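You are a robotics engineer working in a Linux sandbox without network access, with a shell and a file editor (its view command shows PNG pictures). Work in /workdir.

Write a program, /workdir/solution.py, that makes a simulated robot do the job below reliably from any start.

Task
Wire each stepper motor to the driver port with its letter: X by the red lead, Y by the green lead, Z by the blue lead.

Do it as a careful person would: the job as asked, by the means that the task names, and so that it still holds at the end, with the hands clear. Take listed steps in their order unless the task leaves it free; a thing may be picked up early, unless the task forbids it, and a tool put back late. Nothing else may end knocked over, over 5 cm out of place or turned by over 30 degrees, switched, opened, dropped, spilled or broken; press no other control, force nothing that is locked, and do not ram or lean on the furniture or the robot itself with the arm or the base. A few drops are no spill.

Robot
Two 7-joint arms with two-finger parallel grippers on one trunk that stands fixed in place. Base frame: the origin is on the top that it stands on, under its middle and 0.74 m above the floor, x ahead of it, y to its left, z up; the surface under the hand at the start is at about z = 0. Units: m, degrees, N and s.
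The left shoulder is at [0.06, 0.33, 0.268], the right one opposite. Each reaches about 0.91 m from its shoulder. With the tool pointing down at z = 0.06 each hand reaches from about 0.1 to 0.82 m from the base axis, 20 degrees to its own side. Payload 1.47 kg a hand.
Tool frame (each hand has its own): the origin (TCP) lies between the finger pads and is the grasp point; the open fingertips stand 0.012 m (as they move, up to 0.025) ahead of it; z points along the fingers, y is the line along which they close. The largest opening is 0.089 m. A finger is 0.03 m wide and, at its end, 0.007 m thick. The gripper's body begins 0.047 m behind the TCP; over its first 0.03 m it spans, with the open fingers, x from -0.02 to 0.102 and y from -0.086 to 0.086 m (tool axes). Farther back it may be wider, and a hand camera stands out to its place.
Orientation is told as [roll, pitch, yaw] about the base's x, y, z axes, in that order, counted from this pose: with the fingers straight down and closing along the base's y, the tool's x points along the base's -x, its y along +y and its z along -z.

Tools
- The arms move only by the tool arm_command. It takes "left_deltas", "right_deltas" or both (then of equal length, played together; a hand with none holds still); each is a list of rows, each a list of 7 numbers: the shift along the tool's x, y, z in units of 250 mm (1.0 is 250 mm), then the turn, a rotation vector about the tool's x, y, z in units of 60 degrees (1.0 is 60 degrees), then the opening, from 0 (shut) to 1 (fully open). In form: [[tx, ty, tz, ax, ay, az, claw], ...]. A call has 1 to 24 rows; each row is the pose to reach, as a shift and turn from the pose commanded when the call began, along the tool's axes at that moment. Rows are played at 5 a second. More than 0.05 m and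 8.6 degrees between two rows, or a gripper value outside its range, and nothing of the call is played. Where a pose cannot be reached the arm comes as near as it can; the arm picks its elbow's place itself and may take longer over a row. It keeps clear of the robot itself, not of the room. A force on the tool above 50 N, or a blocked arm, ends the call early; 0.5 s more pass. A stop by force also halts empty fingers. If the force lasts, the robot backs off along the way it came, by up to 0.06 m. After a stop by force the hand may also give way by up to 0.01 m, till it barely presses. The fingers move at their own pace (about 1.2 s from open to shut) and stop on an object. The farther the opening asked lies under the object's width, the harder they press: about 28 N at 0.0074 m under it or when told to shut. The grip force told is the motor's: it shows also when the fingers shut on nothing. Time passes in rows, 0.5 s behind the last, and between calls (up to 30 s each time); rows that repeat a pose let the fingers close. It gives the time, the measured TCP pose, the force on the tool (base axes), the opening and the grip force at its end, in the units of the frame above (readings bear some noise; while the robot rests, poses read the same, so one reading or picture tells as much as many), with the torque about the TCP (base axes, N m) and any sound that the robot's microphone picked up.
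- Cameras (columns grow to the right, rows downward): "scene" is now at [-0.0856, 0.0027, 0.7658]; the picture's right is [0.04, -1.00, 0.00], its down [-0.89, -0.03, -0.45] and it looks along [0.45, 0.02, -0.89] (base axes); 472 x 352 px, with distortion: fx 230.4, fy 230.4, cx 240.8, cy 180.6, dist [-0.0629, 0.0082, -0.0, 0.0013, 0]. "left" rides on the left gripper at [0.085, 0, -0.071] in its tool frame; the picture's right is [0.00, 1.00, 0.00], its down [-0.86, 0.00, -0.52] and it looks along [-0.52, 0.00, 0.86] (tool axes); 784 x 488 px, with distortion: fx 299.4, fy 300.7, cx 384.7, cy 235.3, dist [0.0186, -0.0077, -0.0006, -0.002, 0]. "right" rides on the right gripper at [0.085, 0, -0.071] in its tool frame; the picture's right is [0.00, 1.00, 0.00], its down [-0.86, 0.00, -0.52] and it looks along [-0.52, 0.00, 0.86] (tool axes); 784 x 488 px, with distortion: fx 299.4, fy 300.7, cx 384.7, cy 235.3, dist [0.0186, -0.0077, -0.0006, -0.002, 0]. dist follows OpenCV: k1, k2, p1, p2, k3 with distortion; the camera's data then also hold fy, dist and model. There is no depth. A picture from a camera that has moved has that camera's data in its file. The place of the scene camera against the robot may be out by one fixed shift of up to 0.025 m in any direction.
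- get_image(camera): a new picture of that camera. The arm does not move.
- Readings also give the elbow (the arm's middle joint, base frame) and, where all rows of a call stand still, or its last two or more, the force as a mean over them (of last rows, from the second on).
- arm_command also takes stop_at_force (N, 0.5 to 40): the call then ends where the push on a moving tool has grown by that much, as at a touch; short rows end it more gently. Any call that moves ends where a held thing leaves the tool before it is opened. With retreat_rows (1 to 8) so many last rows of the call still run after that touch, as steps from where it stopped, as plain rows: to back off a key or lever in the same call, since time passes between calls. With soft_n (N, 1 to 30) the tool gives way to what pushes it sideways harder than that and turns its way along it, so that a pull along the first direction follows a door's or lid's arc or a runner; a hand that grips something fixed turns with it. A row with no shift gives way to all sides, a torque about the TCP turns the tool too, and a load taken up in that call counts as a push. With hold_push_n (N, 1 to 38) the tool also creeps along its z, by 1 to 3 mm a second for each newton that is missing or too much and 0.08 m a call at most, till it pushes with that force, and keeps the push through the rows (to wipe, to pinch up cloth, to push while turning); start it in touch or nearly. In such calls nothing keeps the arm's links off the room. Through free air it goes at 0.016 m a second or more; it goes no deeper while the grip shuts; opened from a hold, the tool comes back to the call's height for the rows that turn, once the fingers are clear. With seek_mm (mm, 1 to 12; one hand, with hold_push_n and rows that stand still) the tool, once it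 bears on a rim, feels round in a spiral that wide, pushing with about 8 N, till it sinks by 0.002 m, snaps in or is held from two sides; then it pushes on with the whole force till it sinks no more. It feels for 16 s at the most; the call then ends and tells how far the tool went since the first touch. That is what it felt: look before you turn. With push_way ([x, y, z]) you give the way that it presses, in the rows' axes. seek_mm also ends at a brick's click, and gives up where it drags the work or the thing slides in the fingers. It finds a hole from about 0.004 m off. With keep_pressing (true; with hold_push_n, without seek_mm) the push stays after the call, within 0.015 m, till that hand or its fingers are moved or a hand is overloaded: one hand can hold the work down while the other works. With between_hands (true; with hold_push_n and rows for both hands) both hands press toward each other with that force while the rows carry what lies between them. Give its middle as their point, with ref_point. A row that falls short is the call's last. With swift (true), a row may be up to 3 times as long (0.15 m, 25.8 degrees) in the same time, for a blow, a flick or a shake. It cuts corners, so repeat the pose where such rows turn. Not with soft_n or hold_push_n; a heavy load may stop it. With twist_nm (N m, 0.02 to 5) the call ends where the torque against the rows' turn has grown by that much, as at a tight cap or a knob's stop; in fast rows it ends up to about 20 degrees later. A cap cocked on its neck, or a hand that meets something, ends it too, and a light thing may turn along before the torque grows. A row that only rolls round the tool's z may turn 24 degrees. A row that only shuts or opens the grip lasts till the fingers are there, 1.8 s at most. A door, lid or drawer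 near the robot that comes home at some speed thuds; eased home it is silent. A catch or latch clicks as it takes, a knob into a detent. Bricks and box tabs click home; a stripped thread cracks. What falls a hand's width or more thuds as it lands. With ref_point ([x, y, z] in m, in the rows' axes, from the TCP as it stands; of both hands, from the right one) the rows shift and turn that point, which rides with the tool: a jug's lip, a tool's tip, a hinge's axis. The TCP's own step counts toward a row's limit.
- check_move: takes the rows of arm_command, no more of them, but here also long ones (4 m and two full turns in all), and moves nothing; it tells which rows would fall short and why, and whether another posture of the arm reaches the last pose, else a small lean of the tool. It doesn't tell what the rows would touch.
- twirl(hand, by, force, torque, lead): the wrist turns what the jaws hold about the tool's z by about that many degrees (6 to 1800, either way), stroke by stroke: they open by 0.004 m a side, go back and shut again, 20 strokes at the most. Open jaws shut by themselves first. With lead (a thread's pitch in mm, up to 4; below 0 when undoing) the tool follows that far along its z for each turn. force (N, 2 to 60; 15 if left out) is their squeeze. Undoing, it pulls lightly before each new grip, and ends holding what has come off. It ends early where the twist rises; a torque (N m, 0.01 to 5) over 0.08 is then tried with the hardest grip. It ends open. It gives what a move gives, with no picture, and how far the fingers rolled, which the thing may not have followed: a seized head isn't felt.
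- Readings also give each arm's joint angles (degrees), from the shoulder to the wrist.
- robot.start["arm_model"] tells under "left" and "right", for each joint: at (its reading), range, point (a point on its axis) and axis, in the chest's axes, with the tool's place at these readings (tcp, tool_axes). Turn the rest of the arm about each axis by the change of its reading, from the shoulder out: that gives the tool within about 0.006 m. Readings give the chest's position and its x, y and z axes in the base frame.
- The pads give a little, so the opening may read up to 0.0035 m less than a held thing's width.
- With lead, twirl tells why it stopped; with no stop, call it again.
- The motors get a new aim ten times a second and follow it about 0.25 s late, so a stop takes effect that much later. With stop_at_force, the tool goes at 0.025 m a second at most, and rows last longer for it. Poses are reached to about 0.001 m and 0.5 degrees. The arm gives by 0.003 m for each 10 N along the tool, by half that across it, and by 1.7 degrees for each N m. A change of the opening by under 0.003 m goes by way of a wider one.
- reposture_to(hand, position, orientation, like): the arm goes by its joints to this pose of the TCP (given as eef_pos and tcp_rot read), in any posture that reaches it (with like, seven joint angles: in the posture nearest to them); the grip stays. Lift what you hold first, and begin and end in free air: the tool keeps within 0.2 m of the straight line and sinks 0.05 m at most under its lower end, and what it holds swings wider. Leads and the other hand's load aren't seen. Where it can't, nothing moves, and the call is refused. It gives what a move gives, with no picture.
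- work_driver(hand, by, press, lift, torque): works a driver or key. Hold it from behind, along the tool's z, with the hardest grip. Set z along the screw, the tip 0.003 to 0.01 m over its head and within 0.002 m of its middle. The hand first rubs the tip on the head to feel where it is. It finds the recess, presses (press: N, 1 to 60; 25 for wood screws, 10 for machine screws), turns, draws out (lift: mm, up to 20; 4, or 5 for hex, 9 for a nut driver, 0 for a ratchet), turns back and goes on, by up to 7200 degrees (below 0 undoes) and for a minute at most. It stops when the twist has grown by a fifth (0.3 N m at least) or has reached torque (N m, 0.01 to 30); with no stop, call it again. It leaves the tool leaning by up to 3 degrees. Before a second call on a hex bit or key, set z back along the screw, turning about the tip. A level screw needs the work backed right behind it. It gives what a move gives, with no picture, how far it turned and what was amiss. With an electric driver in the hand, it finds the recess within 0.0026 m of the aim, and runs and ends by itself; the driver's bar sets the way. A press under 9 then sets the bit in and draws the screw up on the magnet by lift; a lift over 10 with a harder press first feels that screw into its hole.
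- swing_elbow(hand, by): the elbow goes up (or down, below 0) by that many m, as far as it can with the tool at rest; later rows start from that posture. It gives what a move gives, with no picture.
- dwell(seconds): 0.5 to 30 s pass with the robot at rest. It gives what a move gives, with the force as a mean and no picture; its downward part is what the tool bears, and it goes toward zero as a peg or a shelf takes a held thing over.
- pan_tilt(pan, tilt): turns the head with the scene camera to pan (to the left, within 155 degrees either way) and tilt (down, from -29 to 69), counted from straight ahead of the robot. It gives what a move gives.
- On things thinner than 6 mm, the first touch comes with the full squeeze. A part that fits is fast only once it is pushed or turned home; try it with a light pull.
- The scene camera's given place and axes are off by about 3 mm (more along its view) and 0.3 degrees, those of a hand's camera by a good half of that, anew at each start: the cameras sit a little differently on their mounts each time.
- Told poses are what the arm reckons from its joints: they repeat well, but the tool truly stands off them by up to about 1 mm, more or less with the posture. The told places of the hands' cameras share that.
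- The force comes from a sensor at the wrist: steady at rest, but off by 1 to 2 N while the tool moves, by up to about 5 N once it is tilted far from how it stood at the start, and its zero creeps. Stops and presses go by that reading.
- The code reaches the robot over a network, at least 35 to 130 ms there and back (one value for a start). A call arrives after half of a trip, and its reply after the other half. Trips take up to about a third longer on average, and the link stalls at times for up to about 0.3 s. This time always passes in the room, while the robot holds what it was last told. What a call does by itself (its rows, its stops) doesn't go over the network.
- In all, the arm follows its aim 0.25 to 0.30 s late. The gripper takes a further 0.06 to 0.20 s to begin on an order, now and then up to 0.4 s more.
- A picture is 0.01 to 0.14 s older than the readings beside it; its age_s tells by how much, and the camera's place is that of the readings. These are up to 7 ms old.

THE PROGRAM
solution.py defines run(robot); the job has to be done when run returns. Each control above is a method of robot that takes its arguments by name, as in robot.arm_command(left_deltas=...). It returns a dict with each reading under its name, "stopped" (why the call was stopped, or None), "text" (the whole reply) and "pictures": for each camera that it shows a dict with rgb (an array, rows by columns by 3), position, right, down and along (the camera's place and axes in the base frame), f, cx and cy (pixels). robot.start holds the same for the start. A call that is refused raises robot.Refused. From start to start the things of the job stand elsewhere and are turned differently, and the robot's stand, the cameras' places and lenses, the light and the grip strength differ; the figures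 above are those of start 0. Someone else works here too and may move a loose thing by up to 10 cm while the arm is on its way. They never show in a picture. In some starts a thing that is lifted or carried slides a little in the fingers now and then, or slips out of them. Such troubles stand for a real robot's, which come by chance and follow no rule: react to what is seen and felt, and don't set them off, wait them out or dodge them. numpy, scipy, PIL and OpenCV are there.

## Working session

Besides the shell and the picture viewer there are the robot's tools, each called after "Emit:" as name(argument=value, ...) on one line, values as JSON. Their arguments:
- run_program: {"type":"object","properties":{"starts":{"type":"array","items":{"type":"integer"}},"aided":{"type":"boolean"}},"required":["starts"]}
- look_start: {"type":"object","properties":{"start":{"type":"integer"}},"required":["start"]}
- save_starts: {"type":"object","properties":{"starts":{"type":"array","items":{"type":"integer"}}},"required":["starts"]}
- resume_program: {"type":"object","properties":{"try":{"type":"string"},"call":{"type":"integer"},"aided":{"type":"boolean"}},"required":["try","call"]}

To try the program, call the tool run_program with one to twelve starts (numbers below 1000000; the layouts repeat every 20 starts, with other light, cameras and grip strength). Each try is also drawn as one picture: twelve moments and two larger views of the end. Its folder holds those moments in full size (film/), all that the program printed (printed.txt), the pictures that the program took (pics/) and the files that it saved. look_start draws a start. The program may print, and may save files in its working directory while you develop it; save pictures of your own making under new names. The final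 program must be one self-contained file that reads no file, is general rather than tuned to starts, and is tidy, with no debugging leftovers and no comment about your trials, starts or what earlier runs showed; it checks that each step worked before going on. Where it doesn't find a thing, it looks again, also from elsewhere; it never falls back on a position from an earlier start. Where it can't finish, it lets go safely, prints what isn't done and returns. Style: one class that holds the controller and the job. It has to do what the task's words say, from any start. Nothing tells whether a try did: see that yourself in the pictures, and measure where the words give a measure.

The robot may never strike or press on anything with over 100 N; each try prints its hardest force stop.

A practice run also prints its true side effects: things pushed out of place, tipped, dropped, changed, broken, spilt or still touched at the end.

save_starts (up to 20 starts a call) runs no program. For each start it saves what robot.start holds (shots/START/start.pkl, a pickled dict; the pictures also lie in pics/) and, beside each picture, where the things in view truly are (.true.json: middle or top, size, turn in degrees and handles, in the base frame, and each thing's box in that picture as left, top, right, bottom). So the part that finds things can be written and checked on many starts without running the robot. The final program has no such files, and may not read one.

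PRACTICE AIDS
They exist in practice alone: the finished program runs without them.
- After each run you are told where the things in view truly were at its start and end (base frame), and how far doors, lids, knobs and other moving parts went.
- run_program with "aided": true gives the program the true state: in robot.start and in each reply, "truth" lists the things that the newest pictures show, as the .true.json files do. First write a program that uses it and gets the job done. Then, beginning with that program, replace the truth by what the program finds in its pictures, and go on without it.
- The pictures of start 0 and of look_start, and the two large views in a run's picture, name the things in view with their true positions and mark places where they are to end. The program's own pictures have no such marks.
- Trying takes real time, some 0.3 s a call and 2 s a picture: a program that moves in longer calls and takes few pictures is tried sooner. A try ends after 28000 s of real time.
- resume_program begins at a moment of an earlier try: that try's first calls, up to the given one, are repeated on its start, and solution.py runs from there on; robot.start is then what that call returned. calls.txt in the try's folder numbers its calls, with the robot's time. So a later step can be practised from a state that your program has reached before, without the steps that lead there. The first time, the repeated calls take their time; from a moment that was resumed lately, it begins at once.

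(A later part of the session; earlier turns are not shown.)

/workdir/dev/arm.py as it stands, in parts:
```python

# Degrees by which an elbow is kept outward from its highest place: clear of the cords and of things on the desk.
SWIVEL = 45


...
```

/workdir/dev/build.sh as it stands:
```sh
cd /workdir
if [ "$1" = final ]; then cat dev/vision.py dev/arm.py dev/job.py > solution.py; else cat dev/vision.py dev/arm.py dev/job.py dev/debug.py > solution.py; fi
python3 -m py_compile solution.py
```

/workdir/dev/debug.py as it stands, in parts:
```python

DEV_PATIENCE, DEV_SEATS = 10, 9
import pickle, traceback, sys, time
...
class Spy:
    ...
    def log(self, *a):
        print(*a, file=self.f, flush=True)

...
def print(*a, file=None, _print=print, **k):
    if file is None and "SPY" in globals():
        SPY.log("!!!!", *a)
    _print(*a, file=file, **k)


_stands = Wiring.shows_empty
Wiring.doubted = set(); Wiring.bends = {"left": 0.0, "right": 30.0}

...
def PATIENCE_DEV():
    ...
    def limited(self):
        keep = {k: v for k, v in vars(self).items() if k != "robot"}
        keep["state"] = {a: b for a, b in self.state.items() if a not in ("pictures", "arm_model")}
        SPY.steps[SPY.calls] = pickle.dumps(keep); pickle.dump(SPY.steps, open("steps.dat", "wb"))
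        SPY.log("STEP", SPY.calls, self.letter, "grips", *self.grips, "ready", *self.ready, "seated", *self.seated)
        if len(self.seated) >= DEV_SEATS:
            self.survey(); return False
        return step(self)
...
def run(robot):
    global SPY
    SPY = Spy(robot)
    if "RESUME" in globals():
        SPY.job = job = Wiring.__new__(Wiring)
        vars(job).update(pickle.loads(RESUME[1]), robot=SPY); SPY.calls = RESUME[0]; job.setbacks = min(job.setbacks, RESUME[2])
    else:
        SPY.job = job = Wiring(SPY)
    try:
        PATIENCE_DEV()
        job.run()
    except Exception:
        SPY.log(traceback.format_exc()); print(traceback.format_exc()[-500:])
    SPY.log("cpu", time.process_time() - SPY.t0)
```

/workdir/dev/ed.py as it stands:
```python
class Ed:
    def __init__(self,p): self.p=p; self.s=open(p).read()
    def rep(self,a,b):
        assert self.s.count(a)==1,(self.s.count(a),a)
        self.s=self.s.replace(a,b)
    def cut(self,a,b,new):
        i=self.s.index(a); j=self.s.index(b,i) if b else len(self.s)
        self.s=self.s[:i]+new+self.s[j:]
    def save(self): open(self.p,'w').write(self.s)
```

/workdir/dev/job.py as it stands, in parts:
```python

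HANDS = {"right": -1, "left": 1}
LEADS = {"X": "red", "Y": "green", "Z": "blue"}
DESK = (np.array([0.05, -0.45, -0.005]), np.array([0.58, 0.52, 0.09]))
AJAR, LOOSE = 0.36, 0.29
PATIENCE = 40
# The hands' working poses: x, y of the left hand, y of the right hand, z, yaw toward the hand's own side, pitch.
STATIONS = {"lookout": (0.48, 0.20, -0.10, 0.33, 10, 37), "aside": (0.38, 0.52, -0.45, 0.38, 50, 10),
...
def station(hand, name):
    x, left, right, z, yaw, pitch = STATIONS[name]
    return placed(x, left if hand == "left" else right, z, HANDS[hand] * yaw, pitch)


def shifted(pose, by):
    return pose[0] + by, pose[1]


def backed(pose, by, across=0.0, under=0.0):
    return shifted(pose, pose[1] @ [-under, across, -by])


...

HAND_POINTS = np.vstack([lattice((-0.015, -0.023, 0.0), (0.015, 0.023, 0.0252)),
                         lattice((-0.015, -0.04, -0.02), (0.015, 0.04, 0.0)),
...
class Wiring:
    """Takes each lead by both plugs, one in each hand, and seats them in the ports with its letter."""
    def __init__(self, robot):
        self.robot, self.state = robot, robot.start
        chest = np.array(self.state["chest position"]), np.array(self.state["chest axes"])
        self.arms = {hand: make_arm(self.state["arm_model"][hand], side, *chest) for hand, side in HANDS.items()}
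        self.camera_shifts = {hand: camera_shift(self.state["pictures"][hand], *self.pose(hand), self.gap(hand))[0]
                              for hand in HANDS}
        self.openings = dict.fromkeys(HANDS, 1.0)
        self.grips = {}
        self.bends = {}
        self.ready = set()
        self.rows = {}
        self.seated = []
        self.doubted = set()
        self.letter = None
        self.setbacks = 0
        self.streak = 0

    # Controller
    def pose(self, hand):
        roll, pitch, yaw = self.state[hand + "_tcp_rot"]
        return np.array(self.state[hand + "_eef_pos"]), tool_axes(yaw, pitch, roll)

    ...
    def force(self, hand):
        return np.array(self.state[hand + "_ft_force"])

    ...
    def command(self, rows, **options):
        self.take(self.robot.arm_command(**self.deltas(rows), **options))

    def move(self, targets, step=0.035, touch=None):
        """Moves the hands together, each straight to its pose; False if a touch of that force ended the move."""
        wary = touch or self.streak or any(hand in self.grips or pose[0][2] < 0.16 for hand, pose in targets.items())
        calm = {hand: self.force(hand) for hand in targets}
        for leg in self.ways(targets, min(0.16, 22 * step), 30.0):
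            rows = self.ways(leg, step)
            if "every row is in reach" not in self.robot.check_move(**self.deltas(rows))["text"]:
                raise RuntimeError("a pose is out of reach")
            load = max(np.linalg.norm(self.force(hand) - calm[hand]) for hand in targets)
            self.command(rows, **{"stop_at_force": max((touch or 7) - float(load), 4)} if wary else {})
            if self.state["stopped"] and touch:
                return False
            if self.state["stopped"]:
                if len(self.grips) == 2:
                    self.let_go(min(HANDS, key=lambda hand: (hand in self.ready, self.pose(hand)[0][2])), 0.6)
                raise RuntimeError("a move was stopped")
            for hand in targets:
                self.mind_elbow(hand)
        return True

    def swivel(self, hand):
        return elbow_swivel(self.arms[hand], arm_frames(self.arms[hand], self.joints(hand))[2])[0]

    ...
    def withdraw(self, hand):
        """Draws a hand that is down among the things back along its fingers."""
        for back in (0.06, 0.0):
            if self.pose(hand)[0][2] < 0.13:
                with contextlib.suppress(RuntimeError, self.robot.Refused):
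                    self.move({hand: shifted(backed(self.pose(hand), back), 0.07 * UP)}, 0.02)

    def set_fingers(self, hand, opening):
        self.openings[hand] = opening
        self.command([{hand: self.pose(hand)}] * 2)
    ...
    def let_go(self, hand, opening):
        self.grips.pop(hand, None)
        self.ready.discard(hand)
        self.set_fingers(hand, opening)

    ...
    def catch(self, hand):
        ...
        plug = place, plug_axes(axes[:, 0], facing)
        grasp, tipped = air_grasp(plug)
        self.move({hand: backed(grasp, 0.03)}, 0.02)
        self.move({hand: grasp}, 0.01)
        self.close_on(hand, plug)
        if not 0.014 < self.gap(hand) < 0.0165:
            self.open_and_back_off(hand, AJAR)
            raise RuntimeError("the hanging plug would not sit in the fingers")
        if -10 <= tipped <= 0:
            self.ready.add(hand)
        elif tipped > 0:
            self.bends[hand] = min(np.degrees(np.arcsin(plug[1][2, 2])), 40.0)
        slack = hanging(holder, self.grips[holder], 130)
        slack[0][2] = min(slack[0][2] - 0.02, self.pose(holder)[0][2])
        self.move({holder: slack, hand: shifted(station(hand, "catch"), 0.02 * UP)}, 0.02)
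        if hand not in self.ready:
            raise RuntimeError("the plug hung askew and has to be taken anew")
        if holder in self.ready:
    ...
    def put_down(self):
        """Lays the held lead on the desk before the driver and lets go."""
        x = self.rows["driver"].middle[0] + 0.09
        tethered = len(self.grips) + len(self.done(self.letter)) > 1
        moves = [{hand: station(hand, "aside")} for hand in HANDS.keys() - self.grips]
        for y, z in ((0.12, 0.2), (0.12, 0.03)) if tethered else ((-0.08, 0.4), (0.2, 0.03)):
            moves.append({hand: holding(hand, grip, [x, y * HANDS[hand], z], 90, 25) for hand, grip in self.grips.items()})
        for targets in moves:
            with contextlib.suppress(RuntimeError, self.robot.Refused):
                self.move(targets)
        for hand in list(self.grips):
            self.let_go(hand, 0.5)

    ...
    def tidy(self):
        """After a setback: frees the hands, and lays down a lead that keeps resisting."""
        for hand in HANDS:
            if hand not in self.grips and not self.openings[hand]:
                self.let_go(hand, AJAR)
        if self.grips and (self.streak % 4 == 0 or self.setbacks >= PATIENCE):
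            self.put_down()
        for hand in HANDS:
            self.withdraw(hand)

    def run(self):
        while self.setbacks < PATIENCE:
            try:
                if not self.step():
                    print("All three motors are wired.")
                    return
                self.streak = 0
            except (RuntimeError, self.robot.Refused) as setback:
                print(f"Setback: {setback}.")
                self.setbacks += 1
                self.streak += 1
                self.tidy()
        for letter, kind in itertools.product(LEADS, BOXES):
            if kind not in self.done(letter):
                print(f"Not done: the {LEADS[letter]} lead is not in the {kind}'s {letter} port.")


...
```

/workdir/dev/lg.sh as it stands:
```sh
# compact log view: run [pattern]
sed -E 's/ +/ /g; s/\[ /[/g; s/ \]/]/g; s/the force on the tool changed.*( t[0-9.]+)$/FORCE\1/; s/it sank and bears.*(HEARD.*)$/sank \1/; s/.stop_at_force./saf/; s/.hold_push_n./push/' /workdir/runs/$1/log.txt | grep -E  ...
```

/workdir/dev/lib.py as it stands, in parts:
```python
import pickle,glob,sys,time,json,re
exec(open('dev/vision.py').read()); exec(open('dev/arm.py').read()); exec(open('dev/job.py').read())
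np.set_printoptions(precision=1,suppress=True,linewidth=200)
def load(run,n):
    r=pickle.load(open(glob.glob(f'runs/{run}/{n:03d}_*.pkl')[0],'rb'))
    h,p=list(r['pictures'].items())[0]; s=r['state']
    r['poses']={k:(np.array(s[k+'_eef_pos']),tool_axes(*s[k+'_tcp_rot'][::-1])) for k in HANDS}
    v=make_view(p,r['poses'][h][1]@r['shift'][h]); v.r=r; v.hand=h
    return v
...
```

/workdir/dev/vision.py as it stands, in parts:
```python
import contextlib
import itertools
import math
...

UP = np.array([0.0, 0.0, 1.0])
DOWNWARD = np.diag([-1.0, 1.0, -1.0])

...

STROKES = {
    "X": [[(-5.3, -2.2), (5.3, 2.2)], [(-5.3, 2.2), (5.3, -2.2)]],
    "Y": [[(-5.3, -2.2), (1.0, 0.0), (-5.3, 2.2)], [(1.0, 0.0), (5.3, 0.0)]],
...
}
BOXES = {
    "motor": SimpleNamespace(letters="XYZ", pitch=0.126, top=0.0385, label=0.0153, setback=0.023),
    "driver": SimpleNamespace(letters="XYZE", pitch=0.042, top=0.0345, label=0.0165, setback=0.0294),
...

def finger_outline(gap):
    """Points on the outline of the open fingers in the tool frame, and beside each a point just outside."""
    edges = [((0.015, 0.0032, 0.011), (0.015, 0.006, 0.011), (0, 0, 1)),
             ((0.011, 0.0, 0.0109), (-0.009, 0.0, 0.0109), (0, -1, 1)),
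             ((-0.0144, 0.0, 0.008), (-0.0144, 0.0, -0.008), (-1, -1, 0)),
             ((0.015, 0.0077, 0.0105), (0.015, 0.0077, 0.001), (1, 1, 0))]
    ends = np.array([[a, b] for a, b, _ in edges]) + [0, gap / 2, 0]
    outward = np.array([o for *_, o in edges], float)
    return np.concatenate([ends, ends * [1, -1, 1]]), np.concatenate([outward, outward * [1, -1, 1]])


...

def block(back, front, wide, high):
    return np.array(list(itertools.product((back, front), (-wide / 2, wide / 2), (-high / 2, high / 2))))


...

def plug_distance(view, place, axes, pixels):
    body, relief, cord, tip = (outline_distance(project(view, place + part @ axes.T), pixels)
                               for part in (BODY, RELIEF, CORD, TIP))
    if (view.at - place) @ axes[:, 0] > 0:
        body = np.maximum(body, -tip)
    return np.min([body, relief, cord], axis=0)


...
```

```bash
cd /workdir; cat > dev/t45.py <<'E'
import sys,glob,os,pickle,time
for d in sys.argv[1:]:
    fs=sorted(glob.glob(f'runs/{d}/*.pkl')); pts=[]
    for f in fs[::max(1,len(fs)//7)]+fs[-1:]:
        pts.append((os.path.getmtime(f),pickle.load(open(f,'rb'))['state']['t']))
    print(d,time.strftime('%H:%M',time.gmtime(pts[0][0])),time.strftime('%H:%M',time.gmtime(pts[-1][0])),' '.join(f'{b[1]:.0f}s:{(b[0]-a[0])/max(b[1]-a[1],1):.2f}' for a,b in zip(pts,pts[1:])))
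E
python3 dev/t45.py 023_start112 023_start113 025_start106 025_start108 025_start109 025_start118 025_start119 026_start119 027_start119 028_start119 029_start119
```

```text
023_start112 18:12 18:43 170s:1.77 283s:2.07 434s:1.53 674s:1.32 801s:1.84 940s:1.51 1072s:1.75 1123s:2.31
023_start113 18:12 18:36 96s:1.73 245s:2.01 332s:1.80 453s:1.97 531s:1.73 670s:1.72 761s:2.14 761s:1.24
025_start106 19:27 19:53 110s:1.68 275s:2.10 379s:1.48 512s:1.93 602s:1.54 751s:1.71 855s:1.96 855s:1.04
025_start108 19:27 19:53 110s:1.69 270s:2.08 372s:1.48 528s:1.79 610s:1.55 772s:1.74 868s:1.90 868s:1.17
025_start109 19:28 20:09 218s:1.69 490s:1.62 734s:1.64 923s:1.42 1196s:1.36 1369s:1.90 1547s:1.64 1562s:2.03
025_start118 19:27 19:52 104s:1.76 266s:2.14 373s:1.53 500s:1.97 590s:1.50 731s:1.75 828s:2.02 828s:1.07
025_start119 19:28 19:50 110s:1.69 300s:1.81 406s:1.43 563s:1.59 695s:1.43 813s:1.66 851s:1.28 851s:0.00
026_start119 20:42 21:01 848s:1.24 935s:2.35 995s:1.79 1082s:1.44 1216s:1.68 1339s:1.34 1450s:2.01 1452s:2.34
027_start119 21:08 21:18 816s:1.48 834s:1.33 983s:1.51 1034s:1.19 1045s:1.69 1106s:1.94 1132s:1.39 1160s:1.49 1185s:1.52 1185s:0.00
028_start119 21:31 22:45 1482s:1.91 1788s:2.08 2115s:2.08 2413s:1.90 2714s:2.20 2990s:1.95 3333s:2.15 3339s:1.82
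029_start119 00:20 00:40 1925s:1.42 2028s:1.92 2131s:1.98 2236s:2.06 2332s:2.10 2429s:2.18 2451s:1.77
```

```bash
cd /workdir; cat > dev/t46.py <<'E'
import re,glob,numpy as np
res=[]
for f in sorted(glob.glob('runs/02[2-9]_*/log.txt')):
    last={}
    for l in open(f):
        m=re.match(r'(\d+) (\S+)',l)
        if not m: continue
        for h,F in re.findall(r'([rl]) \[[^\]]*\] \[[^\]]*\] F\[([^\]]*)\]',l):
            F=np.array(F.split(),float)
            if h in last and not re.search('press|push_home|set_fingers|unplug|^insert$',m.group(2)): res.append((round(float(np.linalg.norm(F-last[h])),1),f.split('/')[1],m.group(1),m.group(2)))
            last[h]=F
res.sort(reverse=True); print(len(res),np.percentile([r[0] for r in res],[50,99,99.9])); print(*res[:16],sep='\n')
E
python3 dev/t46.py; python3 - <<'E'
exec(open('dev/ed.py').read())
e=Ed('dev/job.py')
e.rep('''        self.robot, self.state = robot, robot.start
''','''        self.robot, self.state = robot, robot.start
        self.troubles = (RuntimeError, ValueError, robot.Refused)
''')
e.rep('''            load = max(np.linalg.norm(self.force(hand) - calm[hand]) for hand in targets)
            self.command(rows, **{"stop_at_force": max((touch or 7) - float(load), 4)} if wary else {})
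''','''            load = max(math.dist(self.force(hand), calm[hand]) for hand in targets)
            guard = {"stop_at_force": touch or max(7 - load, 5)} if wary else {}
            self.command(rows, **guard)
''')
e.rep('''        return np.array(self.state[hand + "_ft_force"])''','''        return self.state[hand + "_ft_force"]''')
e.rep('''    def swivel(self, hand):''','''    def attempt(self, action, *arguments):
        """Does something whose failure must not keep the robot from what follows."""
        with contextlib.suppress(*self.troubles):
            action(*arguments)

    def swivel(self, hand):''')
e.rep('''                with contextlib.suppress(RuntimeError, self.robot.Refused):
                    self.move({hand: shifted(backed(self.pose(hand), back), 0.07 * UP)}, 0.02)
''','''                self.attempt(self.move, {hand: shifted(backed(self.pose(hand), back), 0.07 * UP)}, 0.02)
''')
e.rep('''            with contextlib.suppress(RuntimeError, self.robot.Refused):
                self.move(targets)
        for hand in list(self.grips):
            self.let_go(hand, 0.5)
''','''            self.attempt(self.move, targets)
        for hand in list(self.grips):
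            self.attempt(self.let_go, hand, 0.5)
''')
e.rep('''                self.let_go(hand, AJAR)
        if self.grips and (''','''                self.attempt(self.let_go, hand, AJAR)
        if self.grips and (''')
e.rep("            except (RuntimeError, self.robot.Refused) as setback:","            except self.troubles as setback:")
e.rep('''        if -10 <= tipped <= 0:
''','''        if (-25 if holder in self.ready else -10) <= tipped <= 0:
''')
e.rep('''        moves = [{hand: station(hand, "aside")} for hand in HANDS.keys() - self.grips]
''','''        moves = [{hand: station(hand, "aside")} for hand in HANDS if hand not in self.grips]
''')
e.save()
e=Ed('dev/debug.py')
e.rep('Wiring.doubted = set(); Wiring.bends = {"left": 0.0, "right": 30.0}','')
e.rep('if k != "robot"}','if k not in ("robot", "troubles")}')
e.rep('robot=SPY);','robot=SPY, troubles=(RuntimeError, ValueError, robot.Refused));')
e.rep('DEV_PATIENCE, DEV_SEATS = 10, 9','DEV_PATIENCE, DEV_SEATS = 14, 9')
e.save()
E
grep -n "def put_down" -A16 dev/job.py
```

```text
8768 [0.4    1.6    5.9233]
(12.7, '023_start115', '460', 'catch>travel')
(10.7, '022_start101', '339', 'insert>approach')
(10.5, '023_start115', '464', 'catch')
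(7.5, '026_start119', '630', 'catch>hang>travel')
(6.8, '022_start101', '349', 'tidy>put_down>travel')
(6.5, '023_start115', '481', 'catch')
(6.3, '026_start119', '627', 'catch>hang>travel')
(6.1, '025_start109', '381', 'catch>hang>travel')
(6.0, '022_start101', '339', 'insert>approach')
(5.9, '025_start109', '379', 'catch>hang>travel>mind_elbow')
(4.6, '022_start100', '532', 'catch')
(4.6, '022_start100', '303', 'catch>hang>travel')
(4.5, '022_start100', '539', 'tidy>put_down')
(4.5, '022_start100', '532', 'catch')
(4.5, '022_start100', '290', 'let_hang')
(4.1, '022_start100', '294', 'let_hang')
475:    def put_down(self):
476-        """Lays the held lead on the desk before the driver and lets go."""
477-        x = self.rows["driver"].middle[0] + 0.09
478-        tethered = len(self.grips) + len(self.done(self.letter)) > 1
479-        moves = [{hand: station(hand, "aside")} for hand in HANDS if hand not in self.grips]
480-        for y, z in ((0.12, 0.2), (0.12, 0.03)) if tethered else ((-0.08, 0.4), (0.2, 0.03)):
481-            moves.append({hand: holding(hand, grip, [x, y * HANDS[hand], z], 90, 25) for hand, grip in self.grips.items()})
482-        for targets in moves:
483-            self.attempt(self.move, targets)
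484-        for hand in list(self.grips):
485-            self.attempt(self.let_go, hand, 0.5)
486-
487-    # Plugging in
488-
489-    def waiting(self, hand, y, yaw):
490-        return placed(self.rows["driver"].middle[0] + 0.055, y, 0.15, yaw * HANDS[hand], 50)
491-
```

```bash
cd /workdir; python3 - <<'E'
exec(open('dev/ed.py').read())
e=Ed('dev/vision.py')
e.rep('import contextlib\n','''"""Wires each stepper motor to the driver port with its letter: X by the red lead, Y by the green, Z by the blue.

One hand picks a plug off the desk and lets the lead hang; the hands then take both plugs in the air, in a grip that
leaves the metal tips free, and press them into the ports beside the labels. Ports and plugs are found with the hands'
cameras. Lengths are in m and angles in degrees; a pose is a pair of a place and a matrix whose columns are its axes.
"""
import contextlib
''')
e.rep('''UP = np.array([0.0, 0.0, 1.0])
''','''# Geometry and cameras

UP = np.array([0.0, 0.0, 1.0])
''')
e.rep('''STROKES = {
''','''# Labels

STROKES = {
''')
e.rep('''BOXES = {
''','''# For each row of ports: its letters, their spacing, the height and size of a label, and how far behind it the port lies.
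BOXES = {
''')
e.rep('''def finger_outline(gap):''','''# Checking a hand's camera against its fingers

def finger_outline(gap):''')
e.rep('''def block(back, front''','''# Plugs and cords

def block(back, front''')
e.rep('''def plug_distance(view, place, axes, pixels):
''','''def plug_distance(view, place, axes, pixels):
    """The signed distance of pixels from the coloured part of a plug at that pose."""
''')
e.save()
e=Ed('dev/arm.py')
e.rep('''# Degrees by which an elbow''','''# Arms

# Degrees by which an elbow''')
e.save()
e=Ed('dev/job.py')
e.rep('''HANDS = {"right": -1, "left": 1}
''','''# Grasps and working poses

HANDS = {"right": -1, "left": 1}
''')
e.rep('''AJAR, LOOSE = 0.36, 0.29
PATIENCE = 40
''','''# Openings of the fingers: to take a plug, and to leave a seated one between its neighbours.
AJAR, LOOSE = 0.36, 0.29
# The number of setbacks after which the job is given up.
PATIENCE = 40
''')
e.rep('''def backed(pose, by, across=0.0, under=0.0):
''','''def backed(pose, by, across=0.0, under=0.0):
    """The pose drawn back along the fingers, shifted along their closing line and away from the camera's side."""
''')
e.rep('''HAND_POINTS = np.vstack(''','''# Points that fill the fingers, the gripper's body and its camera, in the tool frame.
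HAND_POINTS = np.vstack(''')
e.rep('''        self.grips = {}
        self.bends = {}
        self.ready = set()
        self.rows = {}
        self.seated = []
        self.doubted = set()
        self.letter = None
        self.setbacks = 0
        self.streak = 0
''','''        self.grips = {}  # for each hand that holds a plug, the plug's pose in the tool frame
        self.bends = {}  # and the degrees by which the cord is bent behind it
        self.ready = set()  # the hands whose plug can go into a port as it is held
        self.rows = {}  # the rows of ports as last seen
        self.seated = []  # letter and row of each port that has its plug
        self.doubted = set()  # those of them that looked empty at the last survey
        self.letter = None  # the lead in work
        self.setbacks = 0
        self.streak = 0  # setbacks since the last step that worked
''')
e.save()
E
sh dev/build.sh final; cp solution.py dev/final_a.py; python3 -m pyflakes solution.py 2>&1 | head; awk 'length>130' solution.py | cut -c1-60; wc -l solution.py; sh dev/build.sh
```

```text
python3.13: No module named pyflakes
    beside = np.array(list(itertools.product(np.linspace(-0.
1099 solution.py
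```

Emit:
run_program(starts=[200,201,202,203,204,205,206,207,208,209,210,211])

```text
start 200: the program ran to its end; ended at 960 s after 680 calls; force stops 0; side effects: none; picture: runs/030_start200/film.png
truly, at the start (base frame, m): red motor lead middle [0.287, -0.31, 0.003]; red plug middle [0.383, -0.227, 0.007], turned -61.0 degrees; red plug middle [0.408, -0.273, 0.007], turned -61.0 degrees; green motor lead middle [0.274, 0.045, 0.036]; green plug middle [0.343, -0.047, 0.007], turned -176.0 degrees; green plug middle [0.29, -0.055, 0.008], turned -173.0 degrees; blue motor lead middle [0.255, 0.358, 0.003]; blue plug middle [0.382, 0.359, 0.007], turned -101.0 degrees; blue plug middle [0.372, 0.308, 0.007], turned -101.0 degrees; stepper driver unit middle [0.287, 0.078, 0.017], turned 91.0 degrees; motor test rig middle [0.198, 0.069, 0.036], turned 89.0 degrees; dry box hood middle [0.235, -0.41, 0.1], turned 165.0 degrees; humidity gauge middle [0.42, -0.415, 0.01], turned 90.0 degrees
truly, at the end (base frame, m): red motor lead middle [0.228, 0.117, 0.153]; red plug middle [0.281, 0.015, 0.04], turned 91.0 degrees; red plug middle [0.194, 0.22, 0.046], turned 89.0 degrees; green motor lead middle [0.181, 0.038, 0.091]; green plug middle [0.281, 0.057, 0.04], turned 91.0 degrees; green plug middle [0.189, -0.029, 0.046], turned 89.0 degrees; blue motor lead middle [0.2, 0.142, 0.132]; blue plug middle [0.191, 0.096, 0.046], turned 89.0 degrees; blue plug middle [0.28, 0.099, 0.041], turned 91.0 degrees; stepper driver unit middle [0.287, 0.078, 0.017], turned 91.0 degrees; motor test rig middle [0.198, 0.069, 0.036], turned 89.0 degrees
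All three motors are wired.

start 201: the program ran to its end; ended at 1181 s after 847 calls; force stops 0; side effects: none; picture: runs/030_start201/film.png
truly, at the start (base frame, m): red motor lead middle [0.303, -0.223, 0.003]; red plug middle [0.43, -0.228, 0.007], turned -104.0 degrees; red plug middle [0.417, -0.279, 0.007], turned -104.0 degrees; green motor lead middle [0.343, 0.016, 0.003]; green plug middle [0.366, -0.094, 0.007], turned -160.0 degrees; green plug middle [0.317, -0.111, 0.007], turned -160.0 degrees; blue motor lead middle [0.267, 0.407, 0.003]; blue plug middle [0.389, 0.371, 0.007], turned -118.0 degrees; blue plug middle [0.364, 0.325, 0.007], turned -118.0 degrees; stepper driver unit middle [0.286, 0.043, 0.017], turned 87.0 degrees; motor test rig middle [0.198, 0.056, 0.036], turned 90.0 degrees; dry box hood middle [0.235, -0.41, 0.1], turned 165.0 degrees
truly, at the end (base frame, m): red motor lead middle [0.226, 0.093, 0.15]; red plug middle [0.276, -0.019, 0.04], turned 87.0 degrees; red plug middle [0.191, 0.208, 0.046], turned 90.0 degrees; green motor lead middle [0.226, -0.048, 0.082]; green plug middle [0.278, 0.023, 0.04], turned 87.0 degrees; green plug middle [0.192, -0.042, 0.046], turned 90.0 degrees; blue motor lead middle [0.204, 0.105, 0.143]; blue plug middle [0.191, 0.083, 0.046], turned 90.0 degrees; blue plug middle [0.28, 0.065, 0.04], turned 87.0 degrees; humidity gauge middle [0.42, -0.415, 0.01], turned 90.0 degrees; dry box hood middle [0.235, -0.41, 0.1], turned 165.0 degrees
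Setback: a plug slipped out of the fingers.
Setback: a plug slipped out of the fingers.
Setback: a plug slipped out of the fingers.
Setback: a plug slipped out of the fingers.
All three motors are wired.

start 202: the program ran to its end; ended at 1018 s after 734 calls; force stops 0; side effects: none; picture: runs/030_start202/film.png
truly, at the start (base frame, m): red motor lead middle [0.184, -0.162, 0.003]; red plug middle [0.306, -0.196, 0.007], turned -117.0 degrees; red plug middle [0.282, -0.242, 0.007], turned -117.0 degrees; green motor lead middle [0.404, 0.192, 0.003]; green plug middle [0.416, 0.064, 0.007], turned 174.0 degrees; green plug middle [0.364, 0.071, 0.007], turned 174.0 degrees; blue motor lead middle [0.308, 0.323, 0.003]; blue plug middle [0.437, 0.302, 0.007], turned -110.0 degrees; blue plug middle [0.404, 0.239, 0.007], turned -118.0 degrees; stepper driver unit middle [0.297, 0.076, 0.017], turned 93.0 degrees; motor test rig middle [0.195, 0.076, 0.036], turned 87.0 degrees; humidity gauge middle [0.42, -0.415, 0.01], turned 90.0 degrees; dry box hood middle [0.235, -0.41, 0.1], turned 165.0 degrees
truly, at the end (base frame, m): red motor lead middle [0.27, 0.13, 0.087]; red plug middle [0.197, 0.228, 0.047], turned 87.0 degrees; red plug middle [0.293, 0.013, 0.04], turned 93.0 degrees; green motor lead middle [0.243, 0.017, 0.155]; green plug middle [0.291, 0.055, 0.04], turned 93.0 degrees; green plug middle [0.183, -0.021, 0.046], turned 86.0 degrees; blue motor lead middle [0.225, 0.136, 0.151]; blue plug middle [0.19, 0.104, 0.046], turned 86.0 degrees; blue plug middle [0.289, 0.097, 0.04], turned 93.0 degrees; humidity gauge middle [0.42, -0.415, 0.01], turned 90.0 degrees; dry box hood middle [0.235, -0.41, 0.1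], turned 165.0 degrees; stepper driver unit middle [0.297, 0.076, 0.017], turned 93.0 degrees
Setback: a plug slipped out of the fingers.
All three motors are wired.

start 203: the program ran to its end; ended at 1249 s after 834 calls; force stops 0; side effects: mt red b is still touched; mt red is still touched; picture: runs/030_start203/film.png
truly, at the start (base frame, m): red motor lead middle [0.256, -0.129, 0.003]; red plug middle [0.383, -0.1, 0.007], turned -108.0 degrees; red plug middle [0.367, -0.149, 0.007], turned -108.0 degrees; green motor lead middle [0.396, 0.091, 0.003]; green plug middle [0.456, -0.021, 0.007], turned -164.0 degrees; green plug middle [0.406, -0.036, 0.007], turned -164.0 degrees; blue motor lead middle [0.333, 0.349, 0.003]; blue plug middle [0.455, 0.313, 0.007], turned -118.0 degrees; blue plug middle [0.43, 0.267, 0.007], turned -118.0 degrees; stepper driver unit middle [0.297, 0.081, 0.017], turned 93.0 degrees; humidity gauge middle [0.42, -0.415, 0.01], turned 90.0 degrees; motor test rig middle [0.194, 0.076, 0.036], turned 87.0 degrees
truly, at the end (base frame, m): red motor lead middle [0.294, 0.139, 0.17]; red plug middle [0.202, 0.224, 0.064], turned -112.0 degrees; red plug middle [0.369, 0.001, 0.124], turned 50.0 degrees; green motor lead middle [0.194, 0.059, 0.13]; green plug middle [0.182, -0.021, 0.046], turned 88.0 degrees; green plug middle [0.292, 0.06, 0.04], turned 93.0 degrees; blue motor lead middle [0.223, 0.142, 0.149]; blue plug middle [0.188, 0.104, 0.046], turned 87.0 degrees; blue plug middle [0.289, 0.102, 0.04], turned 93.0 degrees; stepper driver unit middle [0.297, 0.081, 0.017], turned 93.0 degrees; motor test rig middle [0.194, 0.076, 0.036], turned 87.0 degrees; dry box hood middle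 [0.235, -0.41, 0.1], turned 165.0 degrees; humidity gauge middle [0.42, -0.415, 0.01], turned 90.0 degrees
Setback: a plug slipped out of the fingers.
Setback: a plug slipped out of the fingers.
Setback: a plug slipped out of the fingers.
Setback: a plug slipped out of the fingers.
"solution.py", line 1084, in run
    if not self.step():
           ~~~~~~~~~^^
  File "solution.py", line 1215, in limited
    return step(self)
  File "solution.py", line 1056, in step
    self.insert(self.motor_hand(), "motor")
    ~~~~~~~~~~~^^^^^^^^^^^^^^^^^^^^^^^^^^^^
  File "solution.py", line 983, in insert
    self.check_grip(hand, view)
    ~~~~~~~~~~~~~~~^^^^^^^^^^^^
  File "solution.py", line 949, in check_grip
    self.ready.remove(hand)
    ~~~~~~~~~~~~~~~~~^^^^^^
KeyError: 'left'

start 204: the program ran to its end; ended at 911 s after 662 calls; force stops 0; side effects: none; picture: runs/030_start204/film.png
truly, at the start (base frame, m): red motor lead middle [0.201, -0.167, 0.003]; red plug middle [0.326, -0.203, 0.007], turned -126.0 degrees; red plug middle [0.295, -0.245, 0.007], turned -126.0 degrees; green motor lead middle [0.387, 0.099, 0.003]; green plug middle [0.453, -0.009, 0.007], turned -160.0 degrees; green plug middle [0.404, -0.027, 0.007], turned -160.0 degrees; blue motor lead middle [0.269, 0.273, 0.003]; blue plug middle [0.374, 0.298, 0.007], turned -64.0 degrees; blue plug middle [0.397, 0.251, 0.007], turned -64.0 degrees; stepper driver unit middle [0.29, 0.065, 0.017], turned 90.0 degrees; motor test rig middle [0.189, 0.073, 0.036], turned 85.0 degrees; dry box hood middle [0.235, -0.41, 0.1], turned 165.0 degrees; humidity gauge middle [0.42, -0.415, 0.01], turned 90.0 degrees
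truly, at the end (base frame, m): red motor lead middle [0.225, 0.111, 0.148]; red plug middle [0.283, 0.002, 0.04], turned 90.0 degrees; red plug middle [0.201, 0.222, 0.046], turned 91.0 degrees; green motor lead middle [0.286, 0.003, 0.074]; green plug middle [0.283, 0.044, 0.04], turned 90.0 degrees; green plug middle [0.204, -0.027, 0.047], turned 91.0 degrees; blue motor lead middle [0.215, 0.049, 0.142]; blue plug middle [0.203, 0.097, 0.046], turned 91.0 degrees; blue plug middle [0.283, 0.086, 0.04], turned 90.0 degrees; stepper driver unit middle [0.29, 0.065, 0.017], turned 90.0 degrees; motor test rig middle [0.21, 0.07, 0.036], turned 91.0 degrees
All three motors are wired.

start 205: the program ran to its end; ended at 1292 s after 882 calls; force stops 0; side effects: none; picture: runs/030_start205/film.png
truly, at the start (base frame, m): red motor lead middle [0.237, -0.21, 0.003]; red plug middle [0.352, -0.157, 0.007], turned -77.0 degrees; red plug middle [0.364, -0.207, 0.007], turned -77.0 degrees; green motor lead middle [0.381, 0.027, 0.003]; green plug middle [0.441, -0.074, 0.007], turned -147.0 degrees; green plug middle [0.398, -0.102, 0.007], turned -147.0 degrees; blue motor lead middle [0.274, 0.246, 0.003]; blue plug middle [0.369, 0.262, 0.007], turned -58.0 degrees; blue plug middle [0.397, 0.218, 0.007], turned -58.0 degrees; stepper driver unit middle [0.304, 0.057, 0.017], turned 84.0 degrees; motor test rig middle [0.205, 0.054, 0.036], turned 91.0 degrees; dry box hood middle [0.235, -0.41, 0.1], turned 165.0 degrees; humidity gauge middle [0.42, -0.415, 0.01], turned 90.0 degrees; desiccant pod middle [0.415, -0.505, 0.009], turned 90.0 degrees
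truly, at the end (base frame, m): red motor lead middle [0.249, 0.105, 0.102]; red plug middle [0.194, 0.206, 0.046], turned 92.0 degrees; red plug middle [0.29, -0.005, 0.04], turned 84.0 degrees; green motor lead middle [0.24, -0.022, 0.159]; green plug middle [0.2, -0.044, 0.046], turned 91.0 degrees; green plug middle [0.295, 0.036, 0.039], turned 84.0 degrees; blue motor lead middle [0.212, 0.068, 0.151]; blue plug middle [0.197, 0.081, 0.047], turned 91.0 degrees; blue plug middle [0.3, 0.078, 0.04], turned 83.0 degrees; stepper driver unit middle [0.305, 0.057, 0.017], turned 84.0 degrees; motor test rig middle [0.205, 0.054, 0.036], turned 91.0 degrees
Setback: a plug slipped out of the fingers.
Setback: a plug slipped out of the fingers.
Setback: the plug did not snap home.
Setback: the plug did not snap home.
Setback: a plug slipped out of the fingers.
All three motors are wired.

start 206: the program ran to its end; ended at 701 s after 507 calls; force stops 0; side effects: mt green a is still touched; mt green is still touched; picture: runs/030_start206/film.png
truly, at the start (base frame, m): red motor lead middle [0.179, -0.205, 0.003]; red plug middle [0.303, -0.182, 0.007], turned -91.0 degrees; red plug middle [0.302, -0.234, 0.007], turned -91.0 degrees; green motor lead middle [0.459, 0.059, 0.003]; green plug middle [0.43, -0.065, 0.007], turned 155.0 degrees; green plug middle [0.383, -0.043, 0.007], turned 155.0 degrees; blue motor lead middle [0.293, 0.261, 0.003]; blue plug middle [0.413, 0.266, 0.007], turned -88.0 degrees; blue plug middle [0.415, 0.214, 0.007], turned -88.0 degrees; stepper driver unit middle [0.296, 0.065, 0.017], turned 89.0 degrees; dry box hood middle [0.235, -0.41, 0.1], turned 165.0 degrees; motor test rig middle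 [0.193, 0.065, 0.036], turned 85.0 degrees; humidity gauge middle [0.42, -0.415, 0.01], turned 90.0 degrees
truly, at the end (base frame, m): red motor lead middle [0.179, -0.205, 0.003]; red plug middle [0.303, -0.182, 0.007], turned -91.0 degrees; red plug middle [0.302, -0.234, 0.007], turned -91.0 degrees; green motor lead middle [0.285, 0.053, 0.182]; green plug middle [0.367, 0.192, 0.125], turned 130.0 degrees; green plug middle [0.175, -0.032, 0.078], turned -66.0 degrees; blue motor lead middle [0.215, 0.097, 0.158]; blue plug middle [0.188, 0.093, 0.046], turned 86.0 degrees; blue plug middle [0.29, 0.086, 0.04], turned 89.0 degrees; motor test rig middle [0.193, 0.065, 0.036], turned 85.0 degrees; stepper driver unit middle [0.296, 0.065, 0.017], turned 89.0 degrees; dry box hood middle [0.235, -0.41, 0.1], turned 165.0 degrees
Setback: a plug slipped out of the fingers.
solution.py", line 1084, in run
    if not self.step():
           ~~~~~~~~~^^
  File "solution.py", line 1215, in limited
    return step(self)
  File "solution.py", line 1056, in step
    self.insert(self.motor_hand(), "motor")
    ~~~~~~~~~~~^^^^^^^^^^^^^^^^^^^^^^^^^^^^
  File "solution.py", line 983, in insert
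    self.check_grip(hand, view)
    ~~~~~~~~~~~~~~~^^^^^^^^^^^^
  File "solution.py", line 949, in check_grip
    self.ready.remove(hand)
    ~~~~~~~~~~~~~~~~~^^^^^^
KeyError: 'right'

start 207: the program ran to its end; ended at 942 s after 684 calls; force stops 0; side effects: none; picture: runs/030_start207/film.png
truly, at the start (base frame, m): red motor lead middle [0.297, -0.155, 0.003]; red plug middle [0.425, -0.142, 0.007], turned -102.0 degrees; red plug middle [0.415, -0.193, 0.007], turned -102.0 degrees; green motor lead middle [0.377, 0.064, 0.003]; green plug middle [0.43, -0.039, 0.007], turned -148.0 degrees; green plug middle [0.386, -0.066, 0.007], turned -148.0 degrees; blue motor lead middle [0.29, 0.292, 0.003]; blue plug middle [0.4, 0.341, 0.007], turned -67.0 degrees; blue plug middle [0.42, 0.293, 0.007], turned -67.0 degrees; stepper driver unit middle [0.307, 0.076, 0.017], turned 85.0 degrees; motor test rig middle [0.199, 0.068, 0.036], turned 90.0 degrees; dry box hood middle [0.235, -0.41, 0.1], turned 165.0 degrees; humidity gauge middle [0.42, -0.415, 0.01], turned 90.0 degrees
truly, at the end (base frame, m): red motor lead middle [0.238, 0.117, 0.152]; red plug middle [0.294, 0.014, 0.04], turned 84.0 degrees; red plug middle [0.193, 0.22, 0.046], turned 91.0 degrees; green motor lead middle [0.25, -0.02, 0.153]; green plug middle [0.192, -0.03, 0.046], turned 90.0 degrees; green plug middle [0.298, 0.055, 0.04], turned 85.0 degrees; blue motor lead middle [0.228, 0.085, 0.159]; blue plug middle [0.192, 0.095, 0.046], turned 90.0 degrees; blue plug middle [0.301, 0.097, 0.04], turned 84.0 degrees; stepper driver unit middle [0.306, 0.076, 0.017], turned 85.0 degrees; motor test rig middle [0.199, 0.068, 0.036], turned 90.0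 degrees
All three motors are wired.

start 208: the program ran to its end; ended at 915 s after 663 calls; force stops 0; side effects: none; picture: runs/030_start208/film.png
truly, at the start (base frame, m): red motor lead middle [0.261, -0.198, 0.003]; red plug middle [0.351, -0.109, 0.007], turned -57.0 degrees; red plug middle [0.379, -0.152, 0.007], turned -57.0 degrees; green motor lead middle [0.493, 0.203, 0.003]; green plug middle [0.464, 0.079, 0.007], turned 155.0 degrees; green plug middle [0.417, 0.101, 0.007], turned 155.0 degrees; blue motor lead middle [0.29, 0.292, 0.003]; blue plug middle [0.415, 0.312, 0.007], turned -93.0 degrees; blue plug middle [0.412, 0.26, 0.007], turned -93.0 degrees; stepper driver unit middle [0.29, 0.065, 0.017], turned 90.0 degrees; motor test rig middle [0.198, 0.047, 0.036], turned 88.0 degrees; dry box hood middle [0.235, -0.41, 0.1], turned 165.0 degrees
truly, at the end (base frame, m): red motor lead middle [0.255, 0.104, 0.094]; red plug middle [0.196, 0.199, 0.046], turned 88.0 degrees; red plug middle [0.283, 0.002, 0.039], turned 91.0 degrees; green motor lead middle [0.236, 0.008, 0.158]; green plug middle [0.283, 0.044, 0.04], turned 91.0 degrees; green plug middle [0.187, -0.051, 0.046], turned 88.0 degrees; blue motor lead middle [0.217, 0.115, 0.151]; blue plug middle [0.192, 0.074, 0.046], turned 88.0 degrees; blue plug middle [0.283, 0.086, 0.04], turned 90.0 degrees; stepper driver unit middle [0.29, 0.065, 0.017], turned 90.0 degrees; motor test rig middle [0.198, 0.047, 0.036], turned 88.0 degrees
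All three motors are wired.

start 209: the program ran to its end; ended at 938 s after 667 calls; force stops 0; side effects: none; picture: runs/030_start209/film.png
truly, at the start (base frame, m): red motor lead middle [0.184, -0.237, 0.003]; red plug middle [0.311, -0.238, 0.007], turned -102.0 degrees; red plug middle [0.3, -0.289, 0.007], turned -102.0 degrees; green motor lead middle [0.483, 0.092, 0.003]; green plug middle [0.46, -0.033, 0.007], turned 158.0 degrees; green plug middle [0.412, -0.013, 0.007], turned 158.0 degrees; blue motor lead middle [0.333, 0.249, 0.003]; blue plug middle [0.437, 0.321, 0.007], turned -67.0 degrees; blue plug middle [0.457, 0.273, 0.007], turned -67.0 degrees; stepper driver unit middle [0.29, 0.064, 0.017], turned 87.0 degrees; dry box hood middle [0.235, -0.41, 0.1], turned 165.0 degrees; motor test rig middle [0.183, 0.066, 0.036], turned 93.0 degrees; humidity gauge middle [0.42, -0.415, 0.01], turned 90.0 degrees
truly, at the end (base frame, m): red motor lead middle [0.248, 0.12, 0.096]; red plug middle [0.169, 0.217, 0.046], turned 92.0 degrees; red plug middle [0.28, 0.001, 0.039], turned 87.0 degrees; green motor lead middle [0.199, 0.035, 0.149]; green plug middle [0.181, -0.032, 0.046], turned 92.0 degrees; green plug middle [0.282, 0.043, 0.04], turned 88.0 degrees; blue motor lead middle [0.216, 0.122, 0.153]; blue plug middle [0.175, 0.093, 0.046], turned 92.0 degrees; blue plug middle [0.284, 0.085, 0.04], turned 88.0 degrees; stepper driver unit middle [0.29, 0.064, 0.017], turned 88.0 degrees; motor test rig middle [0.183, 0.066, 0.036], turned 93.0 degrees
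All three motors are wired.

start 210: the program ran to its end; ended at 932 s after 658 calls; force stops 0; side effects: none; picture: runs/030_start210/film.png
truly, at the start (base frame, m): red motor lead middle [0.302, -0.168, 0.003]; red plug middle [0.426, -0.195, 0.007], turned -114.0 degrees; red plug middle [0.405, -0.243, 0.007], turned -114.0 degrees; green motor lead middle [0.386, 0.181, 0.003]; green plug middle [0.461, 0.079, 0.007], turned -155.0 degrees; green plug middle [0.414, 0.057, 0.007], turned -155.0 degrees; blue motor lead middle [0.257, 0.294, 0.003]; blue plug middle [0.36, 0.34, 0.007], turned -58.0 degrees; blue plug middle [0.388, 0.296, 0.007], turned -58.0 degrees; stepper driver unit middle [0.293, 0.084, 0.017], turned 95.0 degrees; motor test rig middle [0.196, 0.077, 0.036], turned 89.0 degrees; humidity gauge middle [0.42, -0.415, 0.01], turned 90.0 degrees; dry box hood middle [0.235, -0.41, 0.1], turned 165.0 degrees
truly, at the end (base frame, m): red motor lead middle [0.226, 0.115, 0.149]; red plug middle [0.292, 0.021, 0.04], turned 95.0 degrees; red plug middle [0.195, 0.227, 0.046], turned 92.0 degrees; green motor lead middle [0.288, 0.019, 0.076]; green plug middle [0.288, 0.063, 0.04], turned 96.0 degrees; green plug middle [0.205, -0.022, 0.047], turned 93.0 degrees; blue motor lead middle [0.221, 0.066, 0.149]; blue plug middle [0.2, 0.103, 0.046], turned 92.0 degrees; blue plug middle [0.284, 0.104, 0.04], turned 95.0 degrees; stepper driver unit middle [0.293, 0.084, 0.017], turned 95.0 degrees; motor test rig middle [0.208, 0.076, 0.036], turned 92.0 degrees
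All three motors are wired.

start 211: the program ran to its end; ended at 1082 s after 774 calls; force stops 0; side effects: none; picture: runs/030_start211/film.png
truly, at the start (base frame, m): red motor lead middle [0.326, -0.18, 0.003]; red plug middle [0.439, -0.123, 0.007], turned -75.0 degrees; red plug middle [0.452, -0.173, 0.007], turned -75.0 degrees; green motor lead middle [0.411, 0.088, 0.003]; green plug middle [0.444, -0.035, 0.007], turned -177.0 degrees; green plug middle [0.392, -0.037, 0.007], turned -177.0 degrees; blue motor lead middle [0.262, 0.264, 0.003]; blue plug middle [0.367, 0.254, 0.007], turned -80.0 degrees; blue plug middle [0.376, 0.203, 0.007], turned -80.0 degrees; dry box hood middle [0.235, -0.41, 0.1], turned 165.0 degrees; stepper driver unit middle [0.306, 0.082, 0.017], turned 96.0 degrees; motor test rig middle [0.207, 0.073, 0.036], turned 90.0 degrees; humidity gauge middle [0.42, -0.415, 0.01], turned 90.0 degrees
truly, at the end (base frame, m): red motor lead middle [0.245, 0.115, 0.15]; red plug middle [0.306, 0.019, 0.04], turned 96.0 degrees; red plug middle [0.2, 0.226, 0.046], turned 90.0 degrees; green motor lead middle [0.26, -0.004, 0.142]; green plug middle [0.301, 0.06, 0.04], turned 96.0 degrees; green plug middle [0.2, -0.024, 0.046], turned 89.0 degrees; blue motor lead middle [0.228, 0.06, 0.147]; blue plug middle [0.2, 0.101, 0.046], turned 90.0 degrees; blue plug middle [0.297, 0.102, 0.04], turned 96.0 degrees; stepper driver unit middle [0.306, 0.082, 0.017], turned 96.0 degrees; motor test rig middle [0.207, 0.073, 0.036], turned 90.0 degrees
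Setback: a plug sits badly in the fingers.
Setback: a plug slipped out of the fingers.
All three motors are wired.
```

```bash
cd /workdir; for r in 203 206; do echo == $r; sh dev/lg.sh 030_start$r "." 200 | grep -B22 -m1 Traceback; done
```

```text
== 203
814 catch r [401.5 -16.8 212.1] [0 60 -48] F[0.6 0.7 -0.5] g14.9 j[-45 43 76 116 18 66 -109] s43 | l [353.3 139.6 454.3] [4 20 110] F[-1.6 1.1 0.3] g15.2 j[-73 56 140 110 -29 94 -3] s76 {saf: 7.0} t12
815 catch>mind_elbow swing_elbow l [353.5 139.7 454.1] [4 20 110] F[-1.6 0.9 0.3] g14.9 j[-100 41 146 112 -11 86 -21] s45 t1216.2
817 catch r [411. -57.9 230.8] [0 55 -46] F[0.4 0.8 -0.3] g14.9 j[-51 39 79 114 15 73 -109] s40 | l [377.2 179.7 437.4] [4 30 89] F[-1.6 1. 0.8] g15.2 j[-92 51 133 112 -10 87 -46] s64 {saf: 6.7} t1219
818 catch>mind_elbow swing_elbow l [377.3 179.6 437.4] [4 30 89] F[-1.7 1.2 0.4] g15.2 j[-108 40 138 113 1 85 -58] s46 t1220.1
820 catch r [419.5 -99.9 250.5] [0 50 -45] F[0.2 0.7 -0.4] g14.9 j[-58 35 82 112 12 79 -110] s38 | l [399.7 219.7 420.8] [0 40 65] F[-1.7 0.8 0.3] g15.2 j[-95 44 120 106 2 93 -82] s56 {saf: 6.75505102
821 catch>mind_elbow swing_elbow l [399.6 219.9 420.4] [0 40 65] F[-2.1 1.2 0.2] g15.2 j[-102 36 121 106 9 94 -89] s45 t1224.0
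823 catch l [409.8 194.7 334.6] [0 45 55] F[-1.6 1. 0.6] g15.2 j[-90 34 106 113 10 89 -103] s41 {saf: 7.0} t1228.3
825 catch l [419.9 170.6 250.3] [0 50 45] F[-2. 1.1 0.4] g15.2 j[-68 39 86 112 6 85 -112] s43 {saf: 6.329179606750063} t1232.7
STEP 825 X grips left right ready left right seated ('Z', 'motor') ('Z', 'driver') ('Y', 'motor') ('Y', 'driver')
827 insert>approach r [374.8 -3.4 149.6] [0 50 -40] F[0.1 0.5 0.1] g14.9 j[-37 42 71 118 8 61 -110] s41 | l [374.3 246.3 150.1] [0 50 25] F[-1.6 1. 0.3] g15.2 j[-66 46 77 117 -10 91 -129] s46 {saf: 7.
828 insert>approach PIC 73 right
829 insert>approach PIC 74 left
 find_row YZX [210. 102.1 38.5] yaw -2.6 s0.86
 find_row YZX [210.2 102. 38.5] yaw -2.7 s0.73
 find_row XYZE [319.8 81.2 34.5] yaw 2.9 s0.88
 find_row XYZE [319.3 83. 34.5] yaw 2.9 s0.97
 held_plug_shift 1.7
 held_plug_shift -0.0
831 insert l [290.8 236.9 136.2] [2 57 12] F[-1.6 1. 0.5] g15.2 j[-65 47 78 127 -11 95 -132] s46 {saf: 7.0} t1244.5
833 insert l [207.4 227.8 123.6] [0 65 -2] F[-1.6 1.1 0.3] g3.7 j[-61 48 77 137 -12 96 -134] s47 {saf: 6.8} t1248.8
834 insert PIC 75 left
 held_plug_shift None
Traceback (most recent call last):
== 206
485 catch r [330.3 -99.8 471.7] [0 10 -130] F[0.5 -0.2 -0.9] g14.8 j[-75 38 143 102 -26 99 16] s48 | l [392.1 -25.4 192.7] [0 64 50] F[0.5 0.1 -0.1] g14.8 j[-39 47 73 117 21 59 -110] s46 {saf: 7.0} t6
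487 catch r [353.4 -125.8 453.8] [-4 20 -110] F[0.6 0.2 -0.6] g14.8 j[-73 54 140 110 -29 92 -3] s72 | l [402.3 39.3 211.8] [0 60 48] F[0.7 0.3 -0.1] g14.8 j[-49 42 77 117 18 68 -111] s42 {saf: 7.0} t6
488 catch>mind_elbow swing_elbow r [353.5 -125.9 454.] [-4 20 -110] F[0.7 0.2 -0.8] g14.8 j[-95 41 145 111 -13 85 -18] s47 t668.3
490 catch r [377.2 -153.3 437.2] [-5 30 -89] F[1.2 0.7 -1.2] g14.8 j[-87 51 133 113 -12 85 -41] s65 | l [410.5 105.2 231.5] [0 54 46] F[0.4 0.3 -0.2] g14.8 j[-60 37 81 116 14 77 -113] s39 {saf: 6.5417
491 catch>mind_elbow swing_elbow r [377.1 -153.7 437.2] [-4 30 -89] F[1.1 0.3 -0.9] g14.8 j[-103 40 137 113 0 83 -54] s46 t672.8
493 catch r [399.8 -179.3 420.] [0 40 -65] F[1.3 1.2 -1.3] g14.8 j[-89 45 120 108 1 89 -77] s57 | l [419.9 170.2 250.4] [0 50 45] F[0.7 -0.2 -0.1] g14.8 j[-68 35 83 112 10 86 -115] s38 {saf: 6.2189750
494 catch>mind_elbow swing_elbow r [399.8 -180.3 419.9] [0 40 -65] F[1.8 1.1 -1.6] g14.8 j[-97 37 121 107 9 90 -84] s46 t677.1
496 catch r [410.2 -139.8 335.2] [0 45 -56] F[2.1 0.5 -1.4] g15.2 j[-82 35 106 113 11 83 -97] s41 {saf: 7.0} t681.5
498 catch r [419.7 -99.6 250.3] [0 50 -45] F[1.9 0.9 -1.6] g15.2 j[-58 40 84 111 7 79 -106] s43 {saf: 6.3} t686.0
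STEP 498 Y grips right left ready left right seated ('Z', 'motor') ('Z', 'driver')
500 insert>approach r [372.3 -53.5 149.6] [0 50 -25] F[1.3 1. -1.2] g3.6 j[-38 49 73 112 -3 77 -114] s47 | l [372.1 197.2 150.] [0 50 40] F[0.8 0.2 -0.3] g14.8 j[-70 37 78 126 3 77 -124] s38 {saf: 7.0
501 insert>approach PIC 42 right
502 insert>approach PIC 43 left
 find_row YZX [208.5 92.1 38.5] yaw -4.3 s0.98
 find_row YZX [209.1 90.1 38.5] yaw -4.3 s0.97
 find_row XYZE [317.9 64.7 34.5] yaw -0.5 s0.96
 find_row XYZE [317.8 65. 34.5] yaw -0.3 s0.94
 held_plug_shift 0.4
504 insert r [281.1 -44. 136.2] [-1 58 -16] F[1.4 1.1 -1.6] g3.6 j[-36 52 74 121 -2 77 -117] s50 {saf: 7.0} t696.7
506 insert r [187.8 -32.7 123.1] [0 65 -4] F[1.8 1.2 -1.9] g3.6 j[-30 55 73 128 0 75 -119] s53 {saf: 6.575735931288071} t701.1
507 insert PIC 44 right
 held_plug_shift None
Traceback (most recent call last):
```

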